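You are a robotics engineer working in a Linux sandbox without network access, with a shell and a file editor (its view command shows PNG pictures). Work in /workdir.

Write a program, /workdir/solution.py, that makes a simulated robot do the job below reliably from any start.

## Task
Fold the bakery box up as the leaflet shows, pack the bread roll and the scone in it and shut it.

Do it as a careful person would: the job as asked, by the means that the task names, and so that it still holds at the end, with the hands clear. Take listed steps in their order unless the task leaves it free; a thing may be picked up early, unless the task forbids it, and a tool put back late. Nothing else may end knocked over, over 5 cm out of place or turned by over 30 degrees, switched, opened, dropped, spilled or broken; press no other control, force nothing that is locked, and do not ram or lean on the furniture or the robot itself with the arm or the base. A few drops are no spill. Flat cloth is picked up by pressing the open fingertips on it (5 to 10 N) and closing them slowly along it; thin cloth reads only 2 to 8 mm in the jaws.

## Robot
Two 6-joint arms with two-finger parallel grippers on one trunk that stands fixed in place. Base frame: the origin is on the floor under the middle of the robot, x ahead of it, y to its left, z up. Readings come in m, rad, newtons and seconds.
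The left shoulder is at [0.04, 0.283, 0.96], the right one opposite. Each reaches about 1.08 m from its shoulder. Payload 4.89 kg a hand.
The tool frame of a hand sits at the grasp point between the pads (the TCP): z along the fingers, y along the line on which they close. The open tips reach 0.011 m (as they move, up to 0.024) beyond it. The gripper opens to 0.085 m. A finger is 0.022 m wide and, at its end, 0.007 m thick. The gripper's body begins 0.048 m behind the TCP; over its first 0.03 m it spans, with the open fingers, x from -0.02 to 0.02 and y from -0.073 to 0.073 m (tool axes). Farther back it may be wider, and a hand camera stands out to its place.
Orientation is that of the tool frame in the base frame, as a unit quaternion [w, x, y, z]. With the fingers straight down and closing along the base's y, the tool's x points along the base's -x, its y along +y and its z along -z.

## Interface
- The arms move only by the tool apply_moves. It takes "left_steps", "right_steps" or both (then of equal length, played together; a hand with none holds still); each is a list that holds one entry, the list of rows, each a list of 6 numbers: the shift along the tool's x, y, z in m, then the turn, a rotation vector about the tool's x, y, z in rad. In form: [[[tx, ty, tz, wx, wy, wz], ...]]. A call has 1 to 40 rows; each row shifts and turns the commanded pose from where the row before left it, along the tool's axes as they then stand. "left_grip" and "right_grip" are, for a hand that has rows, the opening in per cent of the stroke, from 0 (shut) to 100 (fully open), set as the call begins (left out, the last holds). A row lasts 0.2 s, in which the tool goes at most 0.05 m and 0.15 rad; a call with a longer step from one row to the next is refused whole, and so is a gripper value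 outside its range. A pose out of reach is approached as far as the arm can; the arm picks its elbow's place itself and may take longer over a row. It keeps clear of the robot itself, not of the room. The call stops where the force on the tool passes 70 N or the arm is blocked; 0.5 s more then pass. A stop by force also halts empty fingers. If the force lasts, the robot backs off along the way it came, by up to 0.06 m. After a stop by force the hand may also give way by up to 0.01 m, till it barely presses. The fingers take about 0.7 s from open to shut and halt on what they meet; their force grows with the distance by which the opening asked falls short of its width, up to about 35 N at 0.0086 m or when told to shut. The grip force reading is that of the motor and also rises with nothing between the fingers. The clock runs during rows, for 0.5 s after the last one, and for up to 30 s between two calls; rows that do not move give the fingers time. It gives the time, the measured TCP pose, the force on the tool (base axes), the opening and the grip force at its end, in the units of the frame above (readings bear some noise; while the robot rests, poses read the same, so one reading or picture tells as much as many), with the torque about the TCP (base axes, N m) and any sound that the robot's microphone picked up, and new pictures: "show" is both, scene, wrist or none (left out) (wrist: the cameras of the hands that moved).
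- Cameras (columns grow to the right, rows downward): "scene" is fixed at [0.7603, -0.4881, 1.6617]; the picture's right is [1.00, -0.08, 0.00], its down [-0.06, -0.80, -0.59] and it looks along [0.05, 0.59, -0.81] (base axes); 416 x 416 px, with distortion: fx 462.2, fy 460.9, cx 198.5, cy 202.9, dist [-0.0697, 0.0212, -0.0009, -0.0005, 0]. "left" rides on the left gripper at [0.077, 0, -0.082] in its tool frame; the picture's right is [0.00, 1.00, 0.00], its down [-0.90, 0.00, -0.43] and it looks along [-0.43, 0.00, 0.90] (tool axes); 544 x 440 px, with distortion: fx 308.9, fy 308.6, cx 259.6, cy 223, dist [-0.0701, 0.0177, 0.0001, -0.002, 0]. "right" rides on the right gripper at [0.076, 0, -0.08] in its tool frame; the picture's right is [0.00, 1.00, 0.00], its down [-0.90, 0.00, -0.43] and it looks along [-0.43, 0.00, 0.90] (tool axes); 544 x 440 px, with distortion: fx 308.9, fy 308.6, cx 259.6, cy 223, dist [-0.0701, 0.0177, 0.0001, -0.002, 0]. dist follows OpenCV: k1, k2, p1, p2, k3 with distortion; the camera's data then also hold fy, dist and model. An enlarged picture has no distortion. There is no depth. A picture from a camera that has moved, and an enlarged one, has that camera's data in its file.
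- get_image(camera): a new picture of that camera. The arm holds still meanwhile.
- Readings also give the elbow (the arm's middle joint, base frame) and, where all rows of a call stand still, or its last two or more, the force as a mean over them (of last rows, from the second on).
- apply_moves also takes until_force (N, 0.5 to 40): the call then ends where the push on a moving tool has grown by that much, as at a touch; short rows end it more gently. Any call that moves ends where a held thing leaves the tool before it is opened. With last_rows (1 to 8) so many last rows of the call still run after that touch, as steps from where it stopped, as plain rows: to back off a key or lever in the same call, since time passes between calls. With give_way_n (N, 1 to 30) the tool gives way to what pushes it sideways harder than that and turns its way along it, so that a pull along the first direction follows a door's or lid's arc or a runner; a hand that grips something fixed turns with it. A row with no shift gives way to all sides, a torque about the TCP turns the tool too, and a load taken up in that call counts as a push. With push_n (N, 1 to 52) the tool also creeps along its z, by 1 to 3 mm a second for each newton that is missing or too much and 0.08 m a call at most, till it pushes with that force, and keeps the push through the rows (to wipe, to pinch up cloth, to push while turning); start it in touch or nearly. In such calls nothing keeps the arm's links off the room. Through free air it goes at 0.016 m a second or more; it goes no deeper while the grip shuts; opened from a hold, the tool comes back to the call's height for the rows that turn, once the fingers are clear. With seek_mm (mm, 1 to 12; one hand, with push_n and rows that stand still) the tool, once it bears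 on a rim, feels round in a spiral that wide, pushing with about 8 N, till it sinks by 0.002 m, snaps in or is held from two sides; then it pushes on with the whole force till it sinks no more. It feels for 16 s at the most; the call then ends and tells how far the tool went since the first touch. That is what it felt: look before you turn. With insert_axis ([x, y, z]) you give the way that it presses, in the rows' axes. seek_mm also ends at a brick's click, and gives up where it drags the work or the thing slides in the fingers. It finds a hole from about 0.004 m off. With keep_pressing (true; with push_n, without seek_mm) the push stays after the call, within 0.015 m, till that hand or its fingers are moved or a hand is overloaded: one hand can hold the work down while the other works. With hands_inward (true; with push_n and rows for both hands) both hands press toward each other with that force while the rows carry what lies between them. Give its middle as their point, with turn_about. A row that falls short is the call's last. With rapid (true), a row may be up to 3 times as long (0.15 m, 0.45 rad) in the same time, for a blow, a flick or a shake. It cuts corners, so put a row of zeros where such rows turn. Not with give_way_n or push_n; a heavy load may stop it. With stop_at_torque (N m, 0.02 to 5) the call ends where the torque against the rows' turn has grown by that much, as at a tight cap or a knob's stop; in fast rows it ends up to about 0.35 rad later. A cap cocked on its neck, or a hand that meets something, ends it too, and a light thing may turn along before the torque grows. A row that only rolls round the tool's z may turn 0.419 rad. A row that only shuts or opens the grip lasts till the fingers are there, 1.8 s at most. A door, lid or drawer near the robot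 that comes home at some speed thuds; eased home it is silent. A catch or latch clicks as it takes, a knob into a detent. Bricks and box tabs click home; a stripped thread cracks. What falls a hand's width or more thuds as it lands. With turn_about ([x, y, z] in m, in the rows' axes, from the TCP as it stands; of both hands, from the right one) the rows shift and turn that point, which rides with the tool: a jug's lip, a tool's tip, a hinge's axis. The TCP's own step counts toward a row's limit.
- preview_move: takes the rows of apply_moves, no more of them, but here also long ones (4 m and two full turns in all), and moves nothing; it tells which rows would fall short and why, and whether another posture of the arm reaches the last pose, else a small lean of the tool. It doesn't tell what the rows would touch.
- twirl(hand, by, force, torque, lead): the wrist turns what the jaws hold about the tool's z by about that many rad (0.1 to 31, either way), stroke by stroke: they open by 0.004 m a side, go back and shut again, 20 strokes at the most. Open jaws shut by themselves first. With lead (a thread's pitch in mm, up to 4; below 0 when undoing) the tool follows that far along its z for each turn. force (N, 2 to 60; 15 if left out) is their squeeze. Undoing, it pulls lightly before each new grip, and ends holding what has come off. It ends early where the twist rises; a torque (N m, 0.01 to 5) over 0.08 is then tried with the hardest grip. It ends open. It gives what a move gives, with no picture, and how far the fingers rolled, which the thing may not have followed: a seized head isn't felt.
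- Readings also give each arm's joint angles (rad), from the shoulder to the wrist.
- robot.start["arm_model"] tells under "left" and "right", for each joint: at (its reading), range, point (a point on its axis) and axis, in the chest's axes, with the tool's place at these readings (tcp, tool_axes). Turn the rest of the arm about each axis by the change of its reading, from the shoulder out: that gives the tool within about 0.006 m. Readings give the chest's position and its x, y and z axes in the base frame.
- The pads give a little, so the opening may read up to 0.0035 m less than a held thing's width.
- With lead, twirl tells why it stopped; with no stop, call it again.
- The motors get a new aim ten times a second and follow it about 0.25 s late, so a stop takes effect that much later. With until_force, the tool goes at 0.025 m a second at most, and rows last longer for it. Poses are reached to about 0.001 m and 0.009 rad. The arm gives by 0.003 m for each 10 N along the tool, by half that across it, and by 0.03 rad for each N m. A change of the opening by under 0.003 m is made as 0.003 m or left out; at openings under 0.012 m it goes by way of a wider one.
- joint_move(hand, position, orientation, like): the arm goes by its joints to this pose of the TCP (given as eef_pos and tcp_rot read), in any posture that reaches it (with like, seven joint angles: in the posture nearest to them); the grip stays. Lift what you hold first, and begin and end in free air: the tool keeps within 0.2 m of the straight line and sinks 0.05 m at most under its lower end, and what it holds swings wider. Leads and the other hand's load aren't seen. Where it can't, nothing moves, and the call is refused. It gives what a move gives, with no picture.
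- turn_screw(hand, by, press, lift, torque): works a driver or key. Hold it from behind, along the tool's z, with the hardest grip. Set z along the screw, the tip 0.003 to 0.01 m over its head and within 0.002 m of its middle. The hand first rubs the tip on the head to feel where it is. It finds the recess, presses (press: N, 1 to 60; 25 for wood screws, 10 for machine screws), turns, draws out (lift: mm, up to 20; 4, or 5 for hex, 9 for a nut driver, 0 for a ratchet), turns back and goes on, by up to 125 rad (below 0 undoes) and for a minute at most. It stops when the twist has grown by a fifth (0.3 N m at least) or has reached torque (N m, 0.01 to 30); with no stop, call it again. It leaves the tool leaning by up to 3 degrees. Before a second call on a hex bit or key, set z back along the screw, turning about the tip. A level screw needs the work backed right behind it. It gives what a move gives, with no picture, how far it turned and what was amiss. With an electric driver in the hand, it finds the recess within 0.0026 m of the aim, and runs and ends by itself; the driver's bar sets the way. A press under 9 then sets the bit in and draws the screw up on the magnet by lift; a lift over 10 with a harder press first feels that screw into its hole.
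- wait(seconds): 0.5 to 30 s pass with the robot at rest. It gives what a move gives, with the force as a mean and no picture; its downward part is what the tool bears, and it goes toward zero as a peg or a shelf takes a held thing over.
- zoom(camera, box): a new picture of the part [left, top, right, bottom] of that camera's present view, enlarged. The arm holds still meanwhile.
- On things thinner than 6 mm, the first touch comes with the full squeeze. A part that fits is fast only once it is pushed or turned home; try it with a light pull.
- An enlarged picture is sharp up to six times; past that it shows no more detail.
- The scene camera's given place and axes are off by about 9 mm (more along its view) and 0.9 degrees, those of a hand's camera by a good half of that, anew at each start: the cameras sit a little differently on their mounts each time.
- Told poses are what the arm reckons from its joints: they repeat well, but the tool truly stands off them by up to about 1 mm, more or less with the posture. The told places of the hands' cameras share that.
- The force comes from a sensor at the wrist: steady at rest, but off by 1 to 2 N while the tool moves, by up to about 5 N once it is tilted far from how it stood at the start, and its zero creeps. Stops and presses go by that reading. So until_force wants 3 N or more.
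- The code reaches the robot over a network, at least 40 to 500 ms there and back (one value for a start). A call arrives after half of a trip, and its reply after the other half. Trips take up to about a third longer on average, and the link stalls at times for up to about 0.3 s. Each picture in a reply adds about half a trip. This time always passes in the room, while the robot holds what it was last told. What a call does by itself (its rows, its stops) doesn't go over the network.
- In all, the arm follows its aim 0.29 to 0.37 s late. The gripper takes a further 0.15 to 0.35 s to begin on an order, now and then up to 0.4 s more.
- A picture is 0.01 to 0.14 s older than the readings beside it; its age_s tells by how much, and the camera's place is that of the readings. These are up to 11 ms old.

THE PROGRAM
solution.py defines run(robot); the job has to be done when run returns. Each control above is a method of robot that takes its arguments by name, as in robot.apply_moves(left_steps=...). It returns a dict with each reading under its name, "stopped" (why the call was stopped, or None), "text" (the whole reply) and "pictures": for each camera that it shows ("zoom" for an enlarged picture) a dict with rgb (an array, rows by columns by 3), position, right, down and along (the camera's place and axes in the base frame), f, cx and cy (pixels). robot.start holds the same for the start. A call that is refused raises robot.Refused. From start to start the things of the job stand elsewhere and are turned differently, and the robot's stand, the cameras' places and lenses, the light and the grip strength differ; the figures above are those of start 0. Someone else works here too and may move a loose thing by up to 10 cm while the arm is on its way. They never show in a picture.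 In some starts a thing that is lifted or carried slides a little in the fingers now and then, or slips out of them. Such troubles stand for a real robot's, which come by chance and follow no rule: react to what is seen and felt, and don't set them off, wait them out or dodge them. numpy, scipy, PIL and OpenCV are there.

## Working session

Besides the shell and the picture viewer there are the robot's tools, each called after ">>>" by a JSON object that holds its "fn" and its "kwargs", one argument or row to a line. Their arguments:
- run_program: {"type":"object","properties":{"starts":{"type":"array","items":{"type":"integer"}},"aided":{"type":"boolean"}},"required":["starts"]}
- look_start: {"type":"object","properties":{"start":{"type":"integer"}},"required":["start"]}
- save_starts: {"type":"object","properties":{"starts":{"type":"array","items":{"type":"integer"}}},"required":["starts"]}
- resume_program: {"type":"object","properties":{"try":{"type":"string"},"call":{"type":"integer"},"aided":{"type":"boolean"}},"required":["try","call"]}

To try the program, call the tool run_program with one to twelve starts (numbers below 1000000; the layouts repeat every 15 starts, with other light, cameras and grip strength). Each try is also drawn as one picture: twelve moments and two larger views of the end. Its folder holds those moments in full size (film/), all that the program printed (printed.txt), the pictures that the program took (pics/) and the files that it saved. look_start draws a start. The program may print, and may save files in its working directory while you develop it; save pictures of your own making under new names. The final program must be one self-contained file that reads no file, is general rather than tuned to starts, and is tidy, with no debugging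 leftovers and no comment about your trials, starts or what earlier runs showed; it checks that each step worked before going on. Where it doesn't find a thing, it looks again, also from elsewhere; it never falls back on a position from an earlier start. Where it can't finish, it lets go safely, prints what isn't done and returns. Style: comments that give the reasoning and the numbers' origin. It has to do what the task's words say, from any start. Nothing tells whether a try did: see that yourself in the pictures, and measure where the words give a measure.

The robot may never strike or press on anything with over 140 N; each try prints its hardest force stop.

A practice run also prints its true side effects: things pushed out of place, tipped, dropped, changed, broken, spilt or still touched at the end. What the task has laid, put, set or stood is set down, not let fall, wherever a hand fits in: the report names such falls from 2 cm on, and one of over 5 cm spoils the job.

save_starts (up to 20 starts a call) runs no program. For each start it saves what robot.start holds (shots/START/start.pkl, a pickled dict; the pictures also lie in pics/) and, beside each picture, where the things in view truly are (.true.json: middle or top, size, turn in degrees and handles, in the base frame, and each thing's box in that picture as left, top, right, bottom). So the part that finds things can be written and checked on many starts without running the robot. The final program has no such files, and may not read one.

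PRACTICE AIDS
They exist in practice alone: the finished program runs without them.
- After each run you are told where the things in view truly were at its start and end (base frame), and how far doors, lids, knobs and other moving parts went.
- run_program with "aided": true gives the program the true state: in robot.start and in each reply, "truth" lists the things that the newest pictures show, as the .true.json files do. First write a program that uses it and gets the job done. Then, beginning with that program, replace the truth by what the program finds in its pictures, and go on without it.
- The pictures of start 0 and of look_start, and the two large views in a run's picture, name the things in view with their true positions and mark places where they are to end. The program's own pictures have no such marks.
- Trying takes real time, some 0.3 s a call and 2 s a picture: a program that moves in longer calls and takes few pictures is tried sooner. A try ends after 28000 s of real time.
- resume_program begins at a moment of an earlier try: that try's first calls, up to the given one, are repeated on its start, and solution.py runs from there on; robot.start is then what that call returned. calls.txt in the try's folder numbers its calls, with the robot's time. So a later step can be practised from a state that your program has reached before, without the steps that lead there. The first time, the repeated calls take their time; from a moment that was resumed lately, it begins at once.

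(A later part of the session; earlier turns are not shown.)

```bash
cd /workdir && sed -n 1,380p src/e_job.py
```

```text
# ---------------------------------------------------------------------- the job

class Job:
    def __init__(self, robot):
        self.hands = Hands(robot)
        self.mounts = {hand: np.eye(4) for hand in NAME}  # true camera poses against the told ones
        self.angles = {}     # the creases, as last seen or expected
        self.edge = None     # the table's front edge, and the view that it is taken from
        self.edge_view = None
        self.walls = []      # planes that the arms keep behind
        self.pastries = []   # where those that aren't packed were last seen, in the base frame
        self.packed = []     # where the others lie, in the box's frame
        self.carrier = None  # the hand that holds a pastry
        self.table_felt = False
        self.lead = RIGHT    # the hand that takes the first part in a stage
        self.stand = None    # the blank's place for folding, in the edge's frame
        self.berth = None    # the box's place for packing and shutting

    @property
    def box(self):
        return self.hands.frame

    def strain(self, hand, T):
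        return self.hands.arm[hand].strain(T, self.walls)

    # ------------------------------------------------------------------ looking

    def picture(self, hand):
        reply = self.hands.note(self.hands.robot.get_image(camera=NAME[hand]))
        return View(reply['pictures'][NAME[hand]], self.hands.opening(hand), self.mounts[hand])

    def look(self, hand, target, distance, headings, slants=(0, 10, 20, 30, 45), height=220):
        """A picture of a point of the base frame, from the first of these
        directions that the arm takes comfortably."""
        poses = [eye(target, distance, heading, slant) for slant in slants for heading in headings]
        best = min(range(len(poses)), key=lambda i: self.strain(hand, poses[i]) + 0.5 * i / len(poses))
        self.hands.reach(hand, inv(self.box) @ poses[best], height, grip=85)
        self.hands.grip(hand, 85)
        return self.picture(hand)

    def look_at_box(self, hand, distance=340, turn=0, slants=(8, 18, 30, 40), aim=(0, 30, 0)):
        self.park(-hand)
        heading = yaw_of(self.box) + 90 + turn
        return self.look(hand, carry(self.box, aim), distance, (heading, heading + hand * 30), slants)

    def park(self, hand):
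        """Out of the way, beside the box and above the open lid's wings."""
        x, y, z = self.box[:3, 3]
        spots = [pose((np.clip(x - 80, 440, 540), y - hand * aside, z + 250), axes(-Z, -X)) for aside in (340, 300, 260)]
        spot = min(spots, key=lambda spot: self.strain(hand, spot))
        if gap(spot, self.hands.told[hand])[0] > 60:
            self.hands.reach(hand, inv(self.box) @ spot, 220, grip=85)

    def survey(self):
        """Find the blank, the table and the pastries."""
        hands = self.hands
        # The hands start some 0.3 m above the work; from 0.15 m higher a camera takes in half the table.
        level = np.mean([hands.told[hand][2, 3] for hand in NAME]) - 280
        for ahead in (650, 800, 500):
            hands.frame = flat_pose(ahead, 0, level, 0)
            views = [self.look(hand, np.array([ahead, -hand * 230, level]), 500, (0,), (10, 20, 30), 350)
                     for hand in NAME]
            score, box = max((search_card([view], {}, shift(hands.frame, z=z), 400, range(0, 360, 6))
                              for view in views for z in range(-100, 101, 25)), key=lambda found: found[0])
            if score > 0.33:
                break
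        else:
            raise Trouble('the blank is nowhere to be seen')
        hands.frame, _ = fit(views, lambda x: (box @ flat_pose(*x), {}), np.array([20, 20, 30, 5]), WIDE_SPANS)
        self.find_table(views)
        self.search_pastries()

    def find_table(self, views):
        """Its front edge: roughly from the first views, then from right above it."""
        centre = self.box[:3, 3]
        edges = [find_edge(view, centre) for view in views]
        for rough in [edge for edge in edges if edge is not None] + [flat_pose(*centre - 150 * X, -90)]:
            target = carry(rough, (carry(inv(rough), centre)[0], 120, 0))
            hand = LEFT if target[1] > 0 else RIGHT
            self.park(-hand)
            view = self.look(hand, target, 400, yaw_of(rough) + 90 + np.array([0, 30, -30, 60, -60]), (8, 13))
            self.edge, self.edge_view = find_edge(view, centre), view
            if self.edge is not None and carry(inv(self.edge), view.camera[:3, 3])[1] > 0:
                break
        else:
            raise Trouble("the table's edge is not to be seen")
        # A wall may stand at either end of the table, unless the robot itself is there.
        for side, end in zip((LEFT, RIGHT), table_ends(views + [view], self.edge)):
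            normal = side * self.edge[:3, 0]
            offset = normal @ carry(self.edge, end * X)
            if offset > normal @ self.hands.arm[side].points[0] + 100:
                self.walls.append((normal, offset))

    def search_pastries(self):
        """Their rough places; the table is searched till both are accounted for."""
        middle = carry(inv(self.edge), self.box[:3, 3])[0]
        spots = [(RIGHT, 330, 220), (LEFT, -330, 220), (RIGHT, 200, 380), (LEFT, -200, 380), (RIGHT, 150, 100)]
        for hand, along, depth in spots:
            target = carry(self.edge, (middle + along, depth, 30))
            self.park(-hand)
            view = self.look(hand, target, 420, (yaw_of(self.edge) + 90, 0), (10, 25, 35, 45))
            for place in find_pastries(view, target, 330):
                on_table = 10 < carry(inv(self.edge), place)[1] < 500
                known = self.pastries + [carry(self.box, spot) for spot in self.packed]
                if on_table and len(known) < 2 and all(np.linalg.norm(place - other) > 45 for other in known):
                    self.pastries.append(place)
            if len(self.pastries + self.packed) == 2:
                return
        raise Trouble('the two pastries are not to be seen')

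    def locate(self, view, moved=()):
        """Take the box's pose and its creases' angles from a view, if it shows them."""
        box, angles, share = read_box(view, self.box, self.angles, moved)
        score = 0
        if share < 0.75:  # it may be further off than that search reaches
            score, rough = search_card([view], self.angles, self.box, 130, range(-60, 61, 4))
            box, angles, share = max((box, angles, share), read_box(view, rough, self.angles, moved),
                                     key=lambda found: found[2])
        # A flat blank's silhouette is proof enough, which helps till the cameras are calibrated.
        if share < 0.58 and not self.angles and score > 0.33:
            box, share = rough, 1
        if share >= 0.58:
            self.hands.frame, self.angles = box, angles
        return share >= 0.58

    def check(self, hand, *moved):
        """Look at the box after the creases `moved` were worked on; if need be from elsewhere."""
        for hand, distance, turn in ((hand, 340, 0), (hand, 380, hand * 50), (-hand, 440, 0)):
            view = self.look_at_box(hand, distance, turn)
            if self.locate(view, moved):
                return view
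        raise Trouble('the box is not to be made out')

    def calibrate(self):
        """The cameras sit some 5 mm and 0.5 degrees off their told poses, which is 10 mm on
        the table. Views of the flat blank from three sides only agree once that is undone."""
        views = {}
        for hand in (LEFT, RIGHT):
            views[hand] = []
            for turn, distance in ((-65, 400), (65, 400), (0, 330)):
                views[hand].append(self.look_at_box(hand, distance, turn, (5, 15, 25, 35), (0, 70, 0)))
        self.locate(views[RIGHT][-1])
        box = self.box

        def model(x):
            for hand, error in zip(NAME, x[3:].reshape(2, 6)):
                self.mounts[hand][:] = pose(error[:3], cv2.Rodrigues(error[3:] * DEG)[0])
            return box @ flat_pose(x[0], x[1], 0, x[2]), {}

        scales = np.array([15, 15, 2] + [5, 5, 5, 0.6, 0.6, 0.6] * 2)
        self.hands.frame, _ = fit(views[LEFT] + views[RIGHT], model, scales, WIDE_SPANS)
        edge = find_edge(self.edge_view, self.box[:3, 3])
        if edge is not None:
            self.edge = edge

    # ----------------------------------------------------------- moving the box

    def room(self, box):
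        """How far the card keeps from the pastries' board, whose corners lie 75 mm from them."""
        points = rim(box, self.angles)[:, None, :2]
        return np.linalg.norm(points - np.array(self.pastries)[:, :2], axis=2).min() - 75

    def choose_place(self, reach, leads, stands):
        """Where the arms take a stage's poses best: the place in the edge's frame, with
        one of the given (depth, turn), and which hand is to lead."""
        here = carry(inv(self.edge), self.box[:3, 3])[0]
        poses = {lead: reach(lead) for lead in leads}

        def cost(choice):
            box = self.edge @ choice[0]
            distance, turn = gap(box, self.box)
            return (sum(self.strain(hand, box @ T) for hand, T in poses[choice[1]])
                    + max(0, 1 - self.room(box) / 40) ** 2 + distance / 2000 + turn / 200)

        def best(middle, offsets):
            return min(((flat_pose(middle + along, depth, 0, turn), lead)
                        for along in offsets for depth, turn in stands for lead in leads), key=cost)

        return best(best(here, range(-180, 181, 90))[0][0, 3], (0, -25, 25, -50, 50))

    def drag_path(self, goal):
        """Poses of the box on its way to the goal: by way of a point that keeps it off
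        the board, and without swinging it further back, where the leaflet stands."""
        def depth(box):
            return carry(inv(self.edge), rim(box, self.angles))[:, 1].max()

        def leg(start, end):
            # Two fingertips turn the box only while it slides, by a degree in 4 mm. Where
            # the way is too short for that, they go round small circles as well.
            distance, angle = gap(start, end)
            laps = np.ceil(4 * angle / (2 * np.pi * 12)) if distance < 4 * angle - 4 else 0
            return [pose(self.edge[:3, :3] @ (12 * Y - rot(Z, 360 * laps * t) @ (12 * Y))) @ blend(start, end, t)
                    for t in np.linspace(0, 1, int(10 * laps or 6) + 1)[1:]]

        room, limit = min(15, self.room(self.box), self.room(goal)), max(depth(self.box), depth(goal))

        def cost(way):
            return (max(room - self.room(box) for box in way) + max(depth(box) - limit for box in way) / 2
                    + sum(gap(*step)[0] for step in zip([self.box] + way, way)) / 50)

        vias = [pose(blend(self.box, goal, moved)[:3, 3] + aside * self.edge[:3, 0],
                     blend(self.box, goal, turned)[:3, :3])
                for moved in (0.5, 0, 1) for turned in (0.5, 0, 1) for aside in (0, -50, 50)]
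        return min([leg(self.box, goal)] + [leg(self.box, via) + leg(via, goal) for via in vias], key=cost)

    def drag(self, goal):
        """Two fingertips press on the floor with about 15 N, which holds better
        on card than card does on the table, and slide the box."""
        hands, flat = self.hands, not self.angles
        opening, spot = (76, 10 * Y) if flat else (56, -8 * Y)
        # The tips lose about 6 % of the way and a quarter of the turn by slipping.
        wanted = inv(self.box) @ goal
        beyond = flat_pose(*1.06 * wanted[:3, 3], 1.3 * yaw_of(wanted) + np.clip(yaw_of(wanted), -0.7, 0.7))
        moves = [inv(self.box) @ box for box in self.drag_path(self.box @ beyond)]
        grips = [(hand, tip(spot + CARD * Z, rot(Z, turn) @ DOWN, opening))
                 for turn in ((0, 180) if flat else (0,)) for hand in (RIGHT, LEFT)]
        hand, press = min(grips, key=lambda grip: round(sum(
            self.strain(grip[0], shift(self.box @ move @ grip[1], z=z))
            for move in (np.eye(4), moves[len(moves) // 2], moves[-1]) for z in (0, 140)), 1))
        self.park(-hand)
        hands.reach(hand, shift(press, z=90), 150, grip=opening)
        if not self.table_felt:
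            self.feel_table(hand, press)
        press = shift(press, z=-6)
        hands.go(hand, shift(press, z=12), step=25)
        hands.go(hand, press, step=5, rest=1)
        hands.go(hand, *[move @ press for move in moves], step=10, turn=2.5, rest=1)
        hands.go(hand, shift(moves[-1] @ press, z=20), step=10)
        hands.frame = self.box @ wanted
        return hand

    def feel_down(self, hand, start, depth):
        """Lower the hand till it touches. Returns the tool's pose at which the touch begins."""
        hands = self.hands
        hands.go(hand, start, step=25, rest=3)
        free = hands.force(hand)[2]
        if hands.go(hand, shift(start, z=-depth), step=2.5, until=3):
            return None
        hands.go(hand, shift(hands.aim(hand), z=-1), rest=3)
        return shift(hands.at(hand), z=(hands.force(hand)[2] - free) / 30)

    def feel_table(self, hand, press):
        touched = self.feel_down(hand, shift(press, z=25), 55)
        if touched is None:
            raise Trouble('the table is not where it was seen')
        error = touched[2, 3] - press[2, 3]
        self.hands.frame, self.edge = shift(self.box, z=error), shift(self.edge, z=error)
        self.pastries = [place + error * Z for place in self.pastries]
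        self.table_felt = True

    def lies_at(self, place, along, across):
        """Whether the flat blank's ends would lie within `along` and `across` the
        edge of where they do at `place`, which is given in the edge's frame."""
        ends = np.array([-190 * X, 190 * X])
        return np.all(np.abs(carry(inv(self.edge @ place) @ self.box, ends) - ends)[:, :2] < (along, across))

    def bring_to(self, place, along, across):
        for _ in range(6):
            if self.lies_at(place, along, across):
                return
            goal = self.edge @ place
            self.check(self.drag(blend(self.box, goal, 75 / max(75, gap(self.box, goal)[1]))))
        raise Trouble('the box does not slide to where it is wanted')

    def set_up(self):
        if self.stand is None:
            # The hand whose shoulder lies more in front of the box leads.
            self.lead = LEFT if yaw_of(self.edge) < -105 else RIGHT
            place, _ = self.choose_place(body_reach, [self.lead], [(OVERHANG, 0)])
            spot = carry(self.edge, place[:3, 3])
            # The blank stays well on the table till the cameras can be trusted.
            self.bring_to(shift(place, y=40), 35, 30)
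            self.calibrate()
            self.stand = pose((carry(inv(self.edge), spot)[0], OVERHANG, 0))
        self.bring_to(self.folding_place(), 15, 4)

    def folding_place(self):
        """Rocking the blank turns it by 2 degrees and draws it 2 mm toward the robot."""
        return shift(self.stand, y=-2) if self.angles else self.stand @ flat_pose(0, 0, 0, -2 * self.lead)

    def at_edge(self):
        return self.stand is not None and self.lies_at(self.folding_place(), 30, 10.5)

    # -------------------------------------------------------- folding the body

    def swing(self, hand, kind, start, end, others=lambda angle: {}):
        steps = np.linspace(start, end, 2 + int(abs(end - start) / 7))
        self.hands.go(hand, *[push(hand, kind, angle, others(angle)) for angle in steps], step=10, rest=2)

    def press(self, hand, where, depth, opening, height=110):
        """Bring the tips over where(hand, 0) and press them down by `depth`."""
        if self.hands.aim(-hand)[2, 3] > 170:  # it has just had a look
            self.park(-hand)
        self.hands.reach(hand, where(hand, 20), height, grip=opening)
        self.hands.go(hand, where(hand, 5), where(hand, -depth), step=6, rest=1)

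    def back_wall(self):
        """The back wall lies on the table, out of a finger's reach. One hand rocks
        the blank over the edge, the other goes in behind the wall and keeps it up
        while the floor is laid down again."""
        hands, holder, hand = self.hands, self.lead, -self.lead
        entry = push(hand, 'back', 0, rock=45, clear=20)
        self.press(holder, clamp, 5, 62)
        hands.reach(hand, shift(entry, hand * 90), 0, grip=0)
        hands.go(holder, *[clamp(holder, -5, rock) for rock in np.linspace(0, 45, 12)], step=4, rest=2)
        hands.go(hand, entry, push(hand, 'back', 0, rock=45, clear=9), step=20, rest=2)
        rocks = np.linspace(45, 0, 13)
        hands.together({holder: [clamp(holder, rock / 15 - 8, rock) for rock in rocks],
                        hand: [push(hand, 'back', 70 * (1 - rock / 45), rock=rock) for rock in rocks]}, rest=2)
        # The clamp is in the wall's way from 85 degrees on. A first set lets the
        # wall stand while the holder changes to a flatter hold.
        self.swing(hand, 'back', 70, 82)
        hands.wait(5)
        self.swing(hand, 'back', 82, 55)
        hands.go(hand, push(hand, 'back', 45, clear=14))
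        hands.go(holder, clamp(holder, 30))
        self.press(holder, low_pin, 9, 68, 0)
        self.swing(hand, 'back', 55, 155)
        hands.wait(12)
        self.swing(hand, 'back', 155, 80)
        self.angles.update({'back': 83, 'lid': -16, ('back ear', LEFT): -7, ('back ear', RIGHT): -7})
        hands.go(hand, shift(hands.aim(hand), hand * 100, 10, 40))
        hands.go(holder, low_pin(holder, 15))
        self.check(holder, 'back', 'lid')

    def front_wall(self):
        """The front wall overhangs the table, so a finger gets under it."""
        hands, hand = self.hands, self.lead
        start = push(hand, 'front', 0)
        hands.reach(hand, shift(start, hand * 60, -32, 110), 110, grip=0)
        self.press(-hand, side_pin, 9, 50)
        hands.go(hand, shift(start, 0, -32, 60), shift(start, 0, -32, -28), shift(start, 0, -5, -28))
        hands.go(hand, start, step=8, rest=2)
        self.swing(hand, 'front', 0, 150)
        hands.wait(12)
        self.swing(hand, 'front', 150, 70)
        self.angles.update({'front': 85, ('front ear', LEFT): -7, ('front ear', RIGHT): -7})
        hands.go(hand, shift(hands.aim(hand), 0, -15, 60), shift(hands.aim(hand), hand * 80, -15, 80))
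        self.check(-hand, 'front')

    def hold_side(self, hand):
        self.press(hand, straddle, 9, 30)

    def ear(self, hand, kind):
        hands, wall = self.hands, kind.split()[0]

        def walls(angle):
            # On a wall that leans inward the ear would scrape the floor and catch
            # in the slot, so the finger takes it along a rising path.
            return {wall: np.interp(angle, (0, 70), (self.angles[wall], min(self.angles[wall], 74)))}

        hands.reach(hand, beside_ear(hand, kind, walls(0), True), 120, grip=0)
        hands.go(hand, beside_ear(hand, kind, walls(0), False), push(hand, kind, 0, walls(0)), step=15)
        self.swing(hand, kind, 0, 152, walls)
        hands.wait(5)
        self.swing(hand, kind, 152, 65, walls)
        self.angles[kind, hand] = 88
        hands.go(hand, back_off(hands.aim(hand), 70))

    def straighten(self, hand, kind):
        """Bending the ears lets the walls sag outward. A wall under 84 degrees
        holds its ears so high that a side can't roll over them."""
        hands, start = self.hands, min(self.angles[kind], 82) - 20
        x, y, z = {'front': (20, -30, 50), 'back': (110, 10, 30)}[kind]
        away = shift(push(hand, kind, start), hand * x, y, z)
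        hands.reach(hand, away, 120, grip=0)
        hands.go(hand, push(hand, kind, start))
        self.swing(hand, kind, start, 95)
        hands.wait(3)
        self.swing(hand, kind, 95, start)
        self.angles[kind] = 85
        hands.go(hand, away, shift(away, hand * 190 - away[0, 3], -away[1, 3], 40))  # round the lid's wing

    def raise_side(self, hand):
        """Lift the side by its overhanging corner, push it up against the ears
        and roll the inner wall over them."""
        # The finger, 22 mm wide, has to pass the table's edge and still reach under the corner, at y = -46.
        hands, edge = self.hands, -carry(inv(self.edge) @ self.box, hand * 200 * X)[1]
```

```bash
cd /workdir && sed -n 381,720p src/e_job.py; cat src/f_run.py
```

```text
        y = np.clip(edge - 17, -47, -43)
        hands.reach(hand, shift(beside_side(hand, y - 7), z=42), 110, grip=0)
        if not hands.go(hand, beside_side(hand, y - 7), step=5, until=6):
            raise Trouble("a finger meets the table's edge")
        hands.go(hand, beside_side(hand, y), under_side(hand, 0, y, 30, 8), step=6, turn=4, rest=1)
        lift = [(10, y, 30, 8), (20, y, 33, 8), (28, -40, 38, 6), (37, -20, 43, 3)]
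        hands.go(hand, *[under_side(hand, *key) for key in lift], behind_side(hand, 45, 0, 28, 45, 0), step=10, rest=1)
        hands.go(hand, behind_side(hand, 50, 0, 28, 45, 48), grip=48, step=8, rest=2)
        over = [(60, 0, 32, 45), (75, 0, 36, 45), (90, 0, 38, 45), (90, 15, 38, 45), (90, 30, 36, 45),
                (90, 45, 34, 45), (90, 60, 32, 45), (90, 75, 30, 45), (90, 90, 29, 45), (90, 100, 31, 40),
                (90, 110, 35, 35), (90, 122, 42, 25)]
        hands.go(hand, *[behind_side(hand, *key, 48) for key in over], step=8, rest=2)

    def catch_side(self, hand):
        """A side that didn't lock stands half up. The outer finger pushes it
        upright before the inner one rolls it over the ears again."""
        hands = self.hands
        hands.reach(hand, cupping(hand, 165, 40), 120, grip=85)
        hands.go(hand, cupping(hand, 135, 16), cupping(hand, 100, 18), cupping(hand, 83, 22), step=8, rest=1)
        for roll, outward in ((75, 40), (95, 38), (110, 33), (122, 25)):
            around, opening = around_side(hand, roll, outward)
            hands.go(hand, around, grip=opening, step=4, turn=3, rest=3)

    def lock_side(self, hand):
        """Pinch the double wall shut. The pads then wipe the inner wall down,
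        which seats the wall's top on the ears and the tab in its slot."""
        hands, clicks = self.hands, self.hands.clicks
        for roll, outward in ((135, 20), (145, 15), (155, 10), (165, 5), (173, 0), (180, 0)):
            around, opening = around_side(hand, roll, outward)
            hands.go(hand, around, grip=opening, step=4, turn=3, rest=3)
        hands.go(hand, shift(around, z=-8), step=2, rest=2)
        hands.grip(hand, 3)
        self.angles.update(side_angles(hand, 90, 180), front=89, back=89)
        hands.grip(hand, 30)
        hands.rise(hand, 105)
        if hands.clicks == clicks:  # the tab is over its slot; 12 N on the wall's top send it home
            self.press(hand, on_top, 5, 0, 0)
            hands.rise(hand, 105)

    def fold_ears(self, hand):
        self.hold_side(-hand)
        for kind in ('back ear', 'front ear'):
            if self.angles[kind, hand] < 72:
                self.ear(hand, kind)
        self.hands.rise(-hand, 110)
        self.check(hand, *UPRIGHT, *EARS)

    def fold_side(self, hand):
        self.hold_side(-hand)
        if not self.locked(-hand):
            for wall in UPRIGHT:
                self.straighten(hand, wall)
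        if self.bent(('outer', hand), 20):
            self.catch_side(hand)
        else:
            self.raise_side(hand)
        self.lock_side(hand)
        self.hands.rise(-hand, 110)
        self.check(hand, *UPRIGHT, *side_angles(hand, 0, 0))

    def bent(self, crease, angle):
        return self.angles.get(crease, 0) > angle

    def locked(self, side):
        """A side that isn't locked springs back to about 50 degrees."""
        return self.bent(('outer', side), 78) and sum(self.angles[name] for name in side_angles(side, 0, 0)) > 240

    # ------------------------------------------------------------------ packing

    def pastries_in(self, view, place, reach):
        """The pastries that a view shows round a place, nearest first; all in the box's frame."""
        found = [carry(inv(self.box), spot) for spot in find_pastries(view, carry(self.box, place), reach)]
        return sorted(found, key=lambda spot: np.linalg.norm(spot - place))

    def free_spot(self):
        """The first place in the box that leaves room for a pastry and the inner finger."""
        for x, y, turn in SPOTS:
            finger = (x, y) - np.sign(x) * 33 * rot(Z, turn)[:2, 0]
            if all(np.linalg.norm(other[:2] - (x, y)) > 54 and np.linalg.norm(other[:2] - finger) > 35
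                   for other in self.packed):
                return x, y, turn
        # One has slipped into the middle, and has to be set aside first.
        self.pastries.append(carry(self.box, self.packed.pop()))
        return SPOTS[0]

    def grasp_angles(self, hand, place, others):
        """The turn and lean to take a pastry with: as upright as the arm's reach
        allows, and with the gripper clear of the card and the other pastry."""
        card = rim(np.eye(4), self.angles)
        # Obstacles, how far the gripper reaches out at their height, and the room that it needs from there.
        obstacles = [(card, 44, 12), (card[card[:, 2] > 70], 70, 25), (np.reshape(others, (-1, 3)), 46, 52)]

        def cost(choice):
            turn, forward = choice
            jaws = np.linspace(-1, 1, 9)[:, None] * rot(Z, turn)[:2, 0]
            crowded = sum(room - cdist(place[:2] + out * jaws, points[:, :2]).min(initial=room)
                          for points, out, room in obstacles)
            return (sum(self.strain(hand, self.box @ holding(place, z, *choice)) for z in (10, 90))
                    + forward / 30 + abs(turn) / 300 + crowded / 8)

        return min(((turn, forward) for turn in range(-90, 91, 15) for forward in (0, 8, 16, 24, 32)), key=cost)

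    def pick(self, hand):
        """Take the first of the loose pastries by its sides; False if it isn't in the fingers."""
        hands, place = self.hands, carry(inv(self.box), self.pastries[0])
        height = 225 if np.linalg.norm(place - 80 * Y) < 220 else 140  # over the open lid, if that is near
        view = self.look(hand, self.pastries.pop(0), height + 75, (0, 50, -50, 100, -100, 150, -150),
                         (0, 12, 25), height)
        found = [spot for spot in self.pastries_in(view, place, 140)
                 if all(np.linalg.norm((spot - other)[:2]) > 30 for other in self.packed)]
        if not found:
            return False
        place = found[0]
        self.pastries.insert(0, carry(self.box, place))
        turn, forward = self.grasp_angles(hand, place, found[1:] + self.packed)
        over = partial(holding, place, turn=turn, forward=forward)
        hands.reach(hand, over(85), height, grip=78)
        if not self.pastries_in(self.picture(hand), place, 14):  # it has been moved meanwhile
            return False
        # The open tips feel for the board or the table, except where the knuckles would meet the walls.
        lowest = SET_HEIGHT if np.all(np.abs(place[:2]) < (160, 130)) else 3
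        touched = self.feel_down(hand, over(52, opening=78), 52 - lowest)
        support = 0 if touched is None else touched[2, 3] - over(0, opening=78)[2, 3]
        if support > 22:  # a finger has come down on the pastry
            return False
        hands.go(hand, over(max(support + GRIP_HEIGHT, lowest)), step=10)
        # The jaws move by 3 mm at the least. About 2 N hold a pastry's half newton.
        # The scone, 52 mm across, crumbles when it is squeezed by 10 mm, so they stop at 5.
        for opening in np.arange(65.3, 46, -3.1):
            hands.grip(hand, opening)
            if hands.squeeze(hand) > 1.8:
                break
        return True

    def bring_over(self, hand, spot):
        """Carry the pastry low to the box's side, and from there over the wall to `spot`.
        Returns False if it leaves the fingers on the way."""
        hands, (*_, turn) = self.hands, spot
        place, *others = carry(inv(self.box), self.pastries)
        gate = np.array([hand * 190, 20])  # beside the box and in front of the lid's wing
        passes_other = any((other - place)[:2] @ (gate - place[:2]) > 0 for other in others)
        height, path = (70 if passes_other else 36), []
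        lifted = shift(hands.aim(hand), z=height - tips_height(hands.aim(hand)))
        if abs(place[0]) < 190 and place[1] > 55:
            path.append(shift(lifted, gate[0] - place[0]))
        if abs(place[0]) >= 190 or place[1] > 55:
            path.append(holding(gate, height, turn))
        path += [shift((path or [lifted])[-1], z=OVER_WALL - height), holding(spot, OVER_WALL, turn)]
        return hands.go(hand, lifted, step=5, rest=2, carrying=True) and hands.squeeze(hand) > 0.3 and all(
            hands.travel(hand, goal, step=20, carrying=True) for goal in path)

    def set_down(self, hand):
        """Lower the pastry as far as the knuckles let it, and open the fingers a little."""
        hands = self.hands
        standing = shift(hands.aim(hand), z=SET_HEIGHT - tips_height(hands.aim(hand)))
        hands.go(hand, standing, step=4, until=3, carrying=True)
        hands.grip(hand, 60)
        self.carrier = None

    def packer(self):
        """The hand on whose side the next pastry lies."""
        return LEFT if self.pastries and carry(inv(self.box), self.pastries[0])[0] < -60 else RIGHT

    def pack(self):
        """Carry the nearest pastry into the box, and see what then lies in there."""
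        hands, spot = self.hands, self.free_spot()
        if not self.pastries:
            self.search_pastries()
        self.pastries.sort(key=lambda place: np.linalg.norm(place - self.box[:3, 3]))
        hand = self.packer()
        self.park(-hand)
        if self.pick(hand):
            self.carrier = hand
            if self.bring_over(hand, spot):
                self.set_down(hand)
            self.carrier = None
            # Whether it was set down or has slipped out, it now lies under the hand.
            self.pastries = self.pastries[1:] + [np.r_[hands.measured(hand)[:2, 3], self.box[2, 3] + 22]]
        hands.go(hand, shift(hands.aim(hand), z=max(0, 90 - tips_height(hands.aim(hand)))), step=15)
        self.packed = list(filter(inside, self.pastries_in(self.check(hand), 20 * Z, 80)))[:2]
        outside = [place for place in self.pastries if not inside(carry(inv(self.box), place))]
        self.pastries = outside[:2 - len(self.packed)]

    # ---------------------------------------------------------- shutting the lid

    def hold_lid(self, hand, outward):
        """The open fingers come down over the lid, which leans back, draw it upright
        and pinch it 20 mm below the flap's crease."""
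        hands = self.hands

        def at(height, y):
            return astride_lid(hand, height, y, outward)

        hands.reach(hand, at(155, 35), 225, grip=80)
        hands.go(hand, at(120, 35), at(105, 25), step=25)
        hands.go(hand, at(105, -8), at(80, -8), grip=22, step=12)
        self.angles.update(LID_UP)
        hands.go(hand, at(80, 0), grip=0, rest=3)

    def wing(self, hand):
        hands = self.hands
        entry = push(hand, 'wing', 0, LID_UP, clear=14)
        hands.reach(hand, shift(entry, hand * 40), 190, grip=0)
        hands.go(hand, entry, push(hand, 'wing', 0, LID_UP))
        self.swing(hand, 'wing', 0, 163, lambda angle: LID_UP)
        hands.wait(5)
        self.swing(hand, 'wing', 163, 70, lambda angle: LID_UP)
        self.angles['wing', hand] = 95
        hands.go(hand, back_off(hands.aim(hand), 70))

    def let_lid_go(self, hand):
        self.hands.grip(hand, 40)
        self.hands.go(hand, shift(self.hands.aim(hand), z=80), step=25)
        self.angles.update(lid=-14)

    def hold_rim(self, hand):
        self.hands.reach(hand, shift(on_rim(hand, 30), hand * 25), 0, grip=50)
        self.hands.go(hand, on_rim(hand, 4), step=15)
        self.hands.go(hand, on_rim(hand, -7), step=4, rest=1)

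    def flap(self, hand):
        """The hand that holds the lid slides up onto the flap and turns it over. The flap is
        left at about 60 degrees: its spring against the front wall is what keeps the lid shut."""
        hands = self.hands
        hands.grip(hand, 6)
        hands.go(hand, astride_flap(hand, 0, 0), step=15)
        hands.go(hand, *[astride_flap(hand, -30 * t, 112 * t) for t in np.linspace(0, 1, 15)], rest=1)
        hands.wait(4)
        hands.go(hand, *[astride_flap(hand, -30 + 14 * t, 112 - 50 * t) for t in np.linspace(0, 1, 7)])
        self.angles.update(flap=62, lid=-13)
        hands.grip(hand, 30)
        hands.go(hand, back_off(hands.aim(hand), 50))

    def tuck(self, hand):
        """A finger wipes the lid forward, slides over its crease and bends the flap to
        110 degrees, so that it points into the box; the other finger pushes the lid home."""
        hands = self.hands
        hands.travel(hand, wiping(hand, 40, 205), grip=TUCK_OPENING)
        hands.go(hand, wiping(hand, 102, 200), wiping(hand, 102, 132))
        hands.go(hand, wiping(hand, 60, 134), wiping(hand, 20, 132), step=12, rest=1)
        hands.go(hand, wiping(hand, -15, 126), on_flap(hand, 46, 62, 20, -8), step=10, rest=1)
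        hands.go(hand, *[on_flap(hand, 46 + 6 * t, 62 + 48 * t, 20 + 5 * t, -8 + 25 * t)
                         for t in np.linspace(0, 1, 8)], step=8, rest=1)
        hands.go(hand, *[on_lid(hand, lid, lid - 35) for lid in np.linspace(53, 70, 8)], step=6, rest=1)
        hands.go(hand, *[on_lid(hand, *key) for key in ((72, 24), (76, 12), (83, 3), (90, -2))],
                 step=6, turn=4, rest=1)
        hands.go(hand, shift(hands.aim(hand), z=-3), rest=1)
        hands.wait(12)
        self.angles.update(lid=90, flap=90)
        hands.go(hand, shift(hands.aim(hand), z=40), step=5, rest=3)

    def first_wing(self):
        hand = self.lead
        self.park(hand)
        self.hold_lid(-hand, 25)
        self.wing(hand)
        self.let_lid_go(-hand)
        self.check(-hand, 'lid', ('wing', hand))

    def shut(self):
        hand = self.lead
        self.park(-hand)
        self.hold_lid(hand, 0)
        self.wing(-hand)
        self.hold_rim(-hand)
        self.flap(hand)
        self.tuck(hand)
        self.hands.go(-hand, on_rim(-hand, 40), step=10)
        self.check(hand, 'lid')
        self.park(hand)

    def move_in(self):
        stands = [(75, 0), (100, 0)] + [(depth, side * turn) for depth, turn in ((85, 22), (92, 30), (120, 30))
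                                        for side in NAME]
        self.berth, self.lead = self.choose_place(partial(lid_reach, self.packer()), (RIGHT, LEFT), stands)
        self.bring_to(self.berth, 22, 18)

    def at_berth(self):
        return self.berth is not None and self.lies_at(self.berth, 45, 45)

    def plan(self):
        """The steps in the leaflet's order: what each is to achieve, whether that is so
        by what was last seen, and how it is done. A step that has come undone, such as
        an ear that has sprung back, is thereby taken up again."""
        lead, body = self.lead, self.locked(LEFT) and self.locked(RIGHT)
        steps = [('find the blank and the pastries', self.edge is not None and self.pastries + self.packed, self.survey),
                 ("draw the blank to the table's edge", body or self.at_edge(), self.set_up),
                 ('fold the back wall up', self.bent('back', 62), self.back_wall),
                 ('fold the front wall up', self.bent('front', 62), self.front_wall)]
        steps += [(f'fold the {NAME[side]} ears in', self.bent(('outer', side), 20) or all(
            self.bent(ear, 72) for ear in EARS if ear[1] == side), partial(self.fold_ears, side)) for side in (lead, -lead)]
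        steps += [(f'lock the {NAME[side]} side wall', self.locked(side), partial(self.fold_side, side))
                  for side in (-lead, lead)]
        return steps + [
            ('slide the box back onto the table', self.packed or self.at_berth(), self.move_in),
            ('pack one pastry', len(self.packed) > 0, self.pack),
            ('pack the other pastry', len(self.packed) > 1, self.pack),
            ("fold the lid's first wing in", self.bent(('wing', lead), 86) or self.bent('lid', 85), self.first_wing),
            ('shut the lid', self.bent('lid', 85), self.shut)]

    def retreat(self):
        """Let go of everything, draw the hands back along their fingers and raise them."""
        hands = self.hands
        for hand in sorted(NAME, key=lambda hand: hands.force(hand)[2]):  # the one that holds the box down goes last
            try:
                if self.carrier == hand:
                    self.set_down(hand)
                hands.grip(hand, min(85, hands.opening(hand) + 12))
                if hands.aim(hand)[2, 3] < 215:
                    hands.go(hand, back_off(hands.aim(hand), 50), step=10)
                    hands.rise(hand, 215)
            except (Trouble, hands.robot.Refused) as trouble:
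                print(f'The {NAME[hand]} hand is not clear: {trouble}')

    def attempt(self, what, action, shaken):
        """Run a step; True if it runs to its end. After a step that didn't, nothing
        about the box can be taken for granted, so it is looked at first."""
        try:
            if shaken:
                self.check(self.lead, *self.angles)
            else:
                action()
            return True
        except (Trouble, self.hands.robot.Refused) as trouble:
            print(f'Trouble at "{what}": {trouble}')
            self.retreat()
            return False

    def work(self):
        """Take up the first step that isn't done, till there is none or one has had
        its six tries. Returns what is left to do."""
        tries, shaken = Counter(), False
        while True:
            left = [(what, action) for what, done, action in self.plan() if not done]
            if not left or tries[left[0][0]] == 6:
                return [what for what, _ in left]
            tries[left[0][0]] += 1
            shaken = not self.attempt(*left[0], shaken and self.edge is not None)


def run(robot):
    job = Job(robot)
    left = job.work()
    if left:
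        job.retreat()
        print('Not done: ' + '; '.join(left) + '.')
    else:
        print('The box is folded, packed and shut.')
```

```bash
cd /workdir && cat dev/hooks.py dev/over.py dev/cfg.py; cat tools/tr.py; cat tools/ed.py; cat /tmp/t7.py; ls tools runs | head -100
```

```text
# ================================================================ DEV HOOKS
import pickle, traceback, sys, time, glob
exec(open('/workdir/dev/cfg.py').read())
EDGES={0:(45,458),4:(45,498),5:(0,500),7:(0,600),8:(0,600),9:(0,650),**{k:(0,550) for k in (1,2,3,6,13)},**{k:(0,400) for k in (10,11,12,14)}}
TN={'front wall':'front','back wall':'back','lid':'lid','tuck flap':'flap'}
for _s,_n in NAME.items():
    for _k,_t in (('front ear','front ear'),('back ear','back ear'),('outer','outer wall'),('top','wall top'),('inner','inner wall'),('wing','lid wing')): TN[_n+' '+_t]=(_k,_s)
def short(k): return {'front':'F','back':'B'}.get(k,k) if isinstance(k,str) else 'lr'[k[1]>0]+{'front ear':'fe','back ear':'be','outer':'o','top':'t','inner':'i','wing':'w'}[k[0]]
def fm(v,n=0): return ' '.join('%.*f'%(n,x) for x in v)
def fa(a,brief=True): return ' '.join('%s%.0f'%(short(k),v) for k,v in sorted(a.items(),key=lambda kv:short(kv[0])) if abs(v)>1.6 and not (brief and k[0] in('front ear','back ear','outer','top','inner') and abs(v-90)<2.5))
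def fp(T): return '(%.1f %.1f %.1f y%.1f)'%(*T[:3,3],yaw_of(T))
class Spy:
    def __init__(s,robot):
        s.Refused=robot.Refused; s.r=robot; s.start=dict(robot.start); s.truth={}; s.n=0; s.out=open('trace.txt','w'); s.job=None; s.t=robot.start['time_s']; s.take(robot.start); s.shots=[]; s.prev={}; s.cpu=time.process_time()
    def take(s,rep):
        t=rep.get('truth'); s.fresh=set()
        for th in (t['things'] if isinstance(t,dict) else t or []): s.truth[th['name']]=th; s.fresh.add(th['name'])
    def box(s):
        b=s.truth.get('bakery box'); return b and flat_pose(b['centre'][0]*1000,b['centre'][1]*1000,740,b['yaw'])
    def angles(s): return {TN[k[11:]]:v['now'] for k,v in s.truth.items() if k[11:] in TN and 'now' in v}
    def pastries(s): return {k:np.array(s.truth[k]['centre'])*1000 for k in ('bread roll','scone') if k in s.truth}
    def keep(s,states,st):
        try: states.append(pickle.loads(pickle.dumps(st))); pickle.dump(states,open('states.pkl','wb'))
        except Exception as e: s.log('  # no state',repr(e))
    def log(s,*a): print(*a,file=s.out,flush=True)
    def __getattr__(s,name):
        def call(**k):
            cpu=time.process_time()-s.cpu
            rep=getattr(s.r,name)(**k); s.n+=1; s.take(rep); s.t=rep.get('time_s',s.t); J=s.job; H=J.hands
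            f=sys._getframe(1); st=[]
            while f:
                if isinstance(f.f_locals.get('self'),Job) and f.f_code.co_name not in('<lambda>',) and f.f_lineno<HOOK_LINE: st.append('%s:%d'%(f.f_code.co_name,f.f_lineno-JOB_LINE))
                f=f.f_back
            o='%d %.0f %s %s'%(s.n,s.t,{'apply_moves':'','get_image':'PIC'}.get(name,name),'>'.join(st[::-1][-3:]))
            if 'left_eef_pos' in rep:
                H.reading=rep
                for h in NAME:
                    F=H.force(h)
                    if NAME[h]+'_steps' in k or np.linalg.norm(F)>3: o+=' %s[%s] F[%s] w%.1f/%.1f'%('LR'[h>0],fm(carry(H.at(h),tip_length(H.opening(h))*Z)),fm(F,1),H.opening(h),H.squeeze(h))
            if s.box() is not None:
                cur={'a':fa({k:v for k,v in s.angles().items()})+''.join(' ~'+short(TN[k[11:]]) for k in s.truth if k[11:] in TN and k not in s.fresh and 'bakery box' in s.fresh and abs(s.truth[k]['now'])>1.6),'b':fp(inv(H.frame)@s.box())+('' if not s.truth['bakery box']['tilt'] else 't%s'%s.truth['bakery box']['tilt']),'p':' '.join(fm(v) +';' for v in s.pastries().values())}
                o+=' | '+' '.join(v for kk,v in cur.items() if s.prev.get(kk)!=v or kk=='a'); s.prev=cur
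                if 'bakery box' not in s.fresh: o+=' (old)'
            if rep.get('heard'): o+=' !!'+str(rep['heard'])
            if rep.get('stopped'): o+=' STOP '+rep['stopped']
            if cpu>2: o+=' cpu%.0f'%cpu
            s.log(o); s.cpu=time.process_time()
            return rep
        return call
class DevJob(Job):
    def picture(s,hand):
        S=s.hands.robot; v=super().picture(hand); f=sys._getframe(1); st=[]
        while f:
            if isinstance(f.f_locals.get('self'),Job): st.append(f.f_code.co_name)
            f=f.f_back
        S.shots.append(dict(n=S.n,hand=hand,step=s.step,stack=st,opening=s.hands.opening(hand),mount=s.mounts[hand].copy(),box=s.box.copy(),angles=dict(s.angles),edge=s.edge,tool=s.hands.measured(hand),
            true_box=S.box(),true_angles=S.angles(),pastries=S.pastries(),fresh=set(S.fresh),truth=dict(S.truth)))
        pickle.dump(S.shots,open('shots.pkl','wb'))
        return v
    def state(s):
        return dict({k:v for k,v in s.__dict__.items() if k not in('hands','edge_view')},H={k:v for k,v in s.hands.__dict__.items() if k not in('robot','reading','arm')},arms={h:a.__dict__ for h,a in s.hands.arm.items()},truth=s.hands.robot.truth,n=s.hands.robot.n)
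    def attempt(s,what,action,shaken):
        S=s.hands.robot; i=[p[0] for p in s.plan()].index(what)
        if i>LAST: raise KeyboardInterrupt
        if what in s.seen: print('look:' if shaken else 'again:',what,'call',S.n,fa(s.angles),'| true',fa(S.angles()))
        s.seen.add(what); s.step=i; S.log('=====',i,what,'(look)' if shaken else ''); ok=super().attempt(what,action,shaken)
        S.keep(S.states,dict(t=S.t,state=s.state())); S.log('== done',i,'call',S.n,'box',fp(s.box),fa(s.angles)); return ok
exec(open('/workdir/dev/over.py').read())
def run(robot):
    S=Spy(robot); first=0
    if 'arm_model' not in S.start: S.start={**pickle.load(open('/workdir/shots/14/start.pkl','rb')),**S.start}
    J=DevJob(S); S.job=J
    J.step=0; exact=True; J.seen=set(); S.states=[]
    if robot.start['time_s']>0.5:
        ST=pickle.load(open(glob.glob('/workdir/runs/'+FROM.replace('/','_start'))[0]+'/states.pkl','rb'))
        hit=[st for st in ST if st['t']<robot.start['time_s']+0.35][-1]; exact=abs(hit['t']-robot.start['time_s'])<0.35
        st=dict(hit['state']); J.hands.__dict__.update(st.pop('H')); [J.hands.arm[h].__dict__.update(d) for h,d in st.pop('arms').items()]; S.truth={**st.pop('truth'),**S.truth}; S.n=st.pop('n'); J.__dict__.update(st); print('resumed',exact)
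        if not exact:
            J.hands.told={h:J.hands.measured(h) for h in NAME}; J.hands.frame=shift(S.box(),z=J.box[2,3]-740); J.angles={k:v for k,v in S.angles().items() if abs(v)>2}
    what=''; J.seen=set()
    try:
        if SCRIPT and robot.start['time_s']>0.5: SCRIPT(J,S)
        left=J.work()
        if left: J.retreat()
        print('LEFT %s'%left[0] if left else 'ALL DONE','t=%.0f'%S.t,fa(S.angles()))
    except KeyboardInterrupt: print('STOPPED t=%.0f'%S.t,fa(S.angles()))
    except Trouble as e:
        print('TROUBLE in',what,':',e,'t=%.0f call %d'%(S.t,S.n),fa(S.angles())); S.log(traceback.format_exc())
    except Exception as e:
        print('BUG in',what,repr(e)[:200]); S.log(traceback.format_exc())
# truth overrides for the parts of vision that aren't written yet
class DevJob(DevJob):
    def true_edge(s):
        c=s.hands.robot.box()[:3,3] if not hasattr(s,'E') else None
        if c is not None:
            best=min(range(15),key=lambda k:np.linalg.norm(LAY[k]-c[:2])); a,d=EDGES[best]; s.E=flat_pose(0,0,740,a-90)@pose(d*Y)
        return s.E
    def report(s,what):
        S=s.hands.robot
        if S.box() is None: return
        e=inv(s.true_edge())@s.edge if s.edge is not None else np.eye(4)
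        e=e@pose(carry(inv(s.edge),s.box[:3,3])[0]*X) if s.edge is not None else e
        S.log('  #',what,'box err',fp(inv(S.box())@s.box),'edge err %.1f z%.1f y%.2f'%(e[1,3],e[2,3],yaw_of(e)))
    def survey(s):
        S=s.hands.robot; S.box() is None or s.true_edge(); super().survey(); s.report('survey'); S.log('  # pastries',np.round(s.pastries),'walls',s.walls)
    def calibrate(s):
        super().calibrate(); s.report('calibrate'); s.hands.robot.log('  # mounts',[(m[:3,3].round(1),(turn_between(np.eye(4),m)/DEG).round(2)) for m in s.mounts.values()])
    def locate(s,view,moved=()):
        S=s.hands.robot; ok=super().locate(view,moved); T=S.angles()
        q=support(view,s.box,s.angles)/max(contour(view,s.box,s.angles)[3].sum(),50)+0.4
        S.log('  # locate',ok,'q%.2f'%q,*([] if S.box() is None else ['err',fp(inv(S.box())@s.box),' '.join('%s%.0f/%.0f'%(short(k),v,T.get(k,999)) for k,v in s.angles.items() if abs(v-T.get(k,999))>3)]))
        return ok
    def pastries_in(s,view,place,reach):
        S=s.hands.robot; f=super().pastries_in(view,place,reach); P=[carry(inv(s.box),q) for q in S.pastries().values()]
        S.log('  # pastries reach',reach,'seen',[fm(p[:2]) for p in f],'true',[fm(p) for p in P]); return f
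EXTRA=('straight','side','wing','shut')
import json
LAY={}
for k in range(15):
    for f in glob.glob(f'/workdir/shots/{k}/pics/*.true.json'):
        for t in json.load(open(f))['things']:
            if t['name']=='bakery box': LAY[k]=np.array(t['centre'][:2])*1000
LAST=99; FROM=''; SCRIPT=None
"""tr.py RUN FROM TO [all]: compact trace"""
import sys,re,glob
d=glob.glob('/workdir/runs/'+sys.argv[1].replace('/','_start'))[0]; a,b=int(sys.argv[2]),int(sys.argv[3]); prev={}; n=0; pf={}
for l in open(d+'/trace.txt'):
    l=l.rstrip(); m=re.match(r'(\d+) (\d+) (\S*) (\S*)(.*)',l)
    if not m:
        if a<=n<=b and (l.startswith('=====') or l.startswith('  #')): print(l[:200])
        continue
    n=int(m[1]); head,_,tail=m[5].partition(' | '); head,_,t2=head.partition(' STOP '); tail,_,stop=tail.partition(' STOP '); stop=stop or t2
    ang=dict(re.findall(r'(?<![~\w.(])([FB]|lid|flap|[lr](?:fe|be|[otiw]))(-?\d+)',re.sub(r'\(.*?\)','',tail)))
    ch=' '.join(k+ang.get(k,'.') for k in sorted({*ang,*prev}) if ang.get(k)!=prev.get(k)); prev=ang
    box=''.join(re.findall(r'\(-?[\d.]+ .*?\)(?:t\d+)?',tail)); box=re.sub(r'\((\S+) (\S+) \S+ (\S+)\)',r'(\1 \2 \3)',box)
    ps=' '.join(re.findall(r'-?\d+ -?\d+ \d+;',tail)); heard=' '.join(re.findall(r'!!.*',l))[:20]
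    hs=''
    for h,p,F,w,f in re.findall(r'([LR])\[(.*?)\] F\[(.*?)\] w([\d.]+)/([\d.]+)',head):
        F=[round(float(x)) for x in F.split()]; p_=[int(x) for x in p.split()]
        same=h in pf and max(abs(x-y) for x,y in zip(pf[h][0],p_))<2 and max(abs(x-y) for x,y in zip(pf[h][1],F))<3 and abs(pf[h][2]-float(w))<1.5
        if not same: hs+=' %s[%s]'%(h,p)+(' F%s'%','.join(map(str,F)) if max(map(abs,F))>1 else '')+(' w%s/%s'%(w,f) if h not in pf or abs(pf[h][2]-float(w))>1.5 else ''); pf[h]=(p_,F,float(w))
    tag='>'.join(m[4].split('>')[-2:]); quiet=re.search(r'park|look',m[4]) and not (ch or box or stop or ps)
    if a<=n<=b and (not quiet or len(sys.argv)>4):
        print(n,m[3],tag+hs,'|',ch,box,ps,heard,('STOP '+('let go' if 'left the tool' in stop else 'touch' if 'as much' in stop else stop[:90])) if stop else '')
class Ed:
    def __init__(s,p): s.p='/workdir/'+p; s.s=open(s.p).read()
    def sub(s,a,b,cnt=1):
        assert s.s.count(a)>=1,a
        s.s=s.s.replace(a,b,cnt); return s
    def between(s,a,b,new):
        i=s.s.index(a); j=s.s.index(b,i) if b else len(s.s); s.s=s.s[:i]+new+s.s[j:]; return s
    def save(s): open(s.p,'w').write(s.s)
exec(open('/workdir/dev/tv.py').read())
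ims=[]
for a in sys.argv[1:]:
    run,n=a.split(':'); s=min(shots(run),key=lambda s:abs(s['n']-int(n))); v=view(s); T=s['true_box']; ims.append(overlay(v,T,s['true_angles'])); print(run,s['n'])
mont(ims,min(3,len(ims)))
runs:
002_start0
003_start14
004_start14
005_start14
006_start14
007_start14
008_start14
009_start14
010_start14
011_start14
012_start14
013_start14
014_start14
015_start14
016_start14
017_start14
018_start14
019_start14
020_start14
021_start14
022_start14
023_start14
024_start14
025_start14
026_start14
027_start14
028_start14
029_start14
030_start14
031_start14
032_start14
033_start14
035_start0
035_start1
035_start2
035_start3
035_start4
035_start5
035_start6
035_start7
036_start0
036_start14
036_start5
036_start9
037_start0
037_start14
037_start5
037_start9
038_start0
038_start14
038_start5
038_start9
039_start0
039_start14
039_start5
039_start9
040_start9
041_start104
041_start105
041_start110
041_start114
042_start104
043_start104
043_start109
043_start110
043_start112
043_start114
043_start116

tools:
cam.py
chroma.py
ed.py
edge0.py
lay.py
mont.py
rectall.py
tr.py
```

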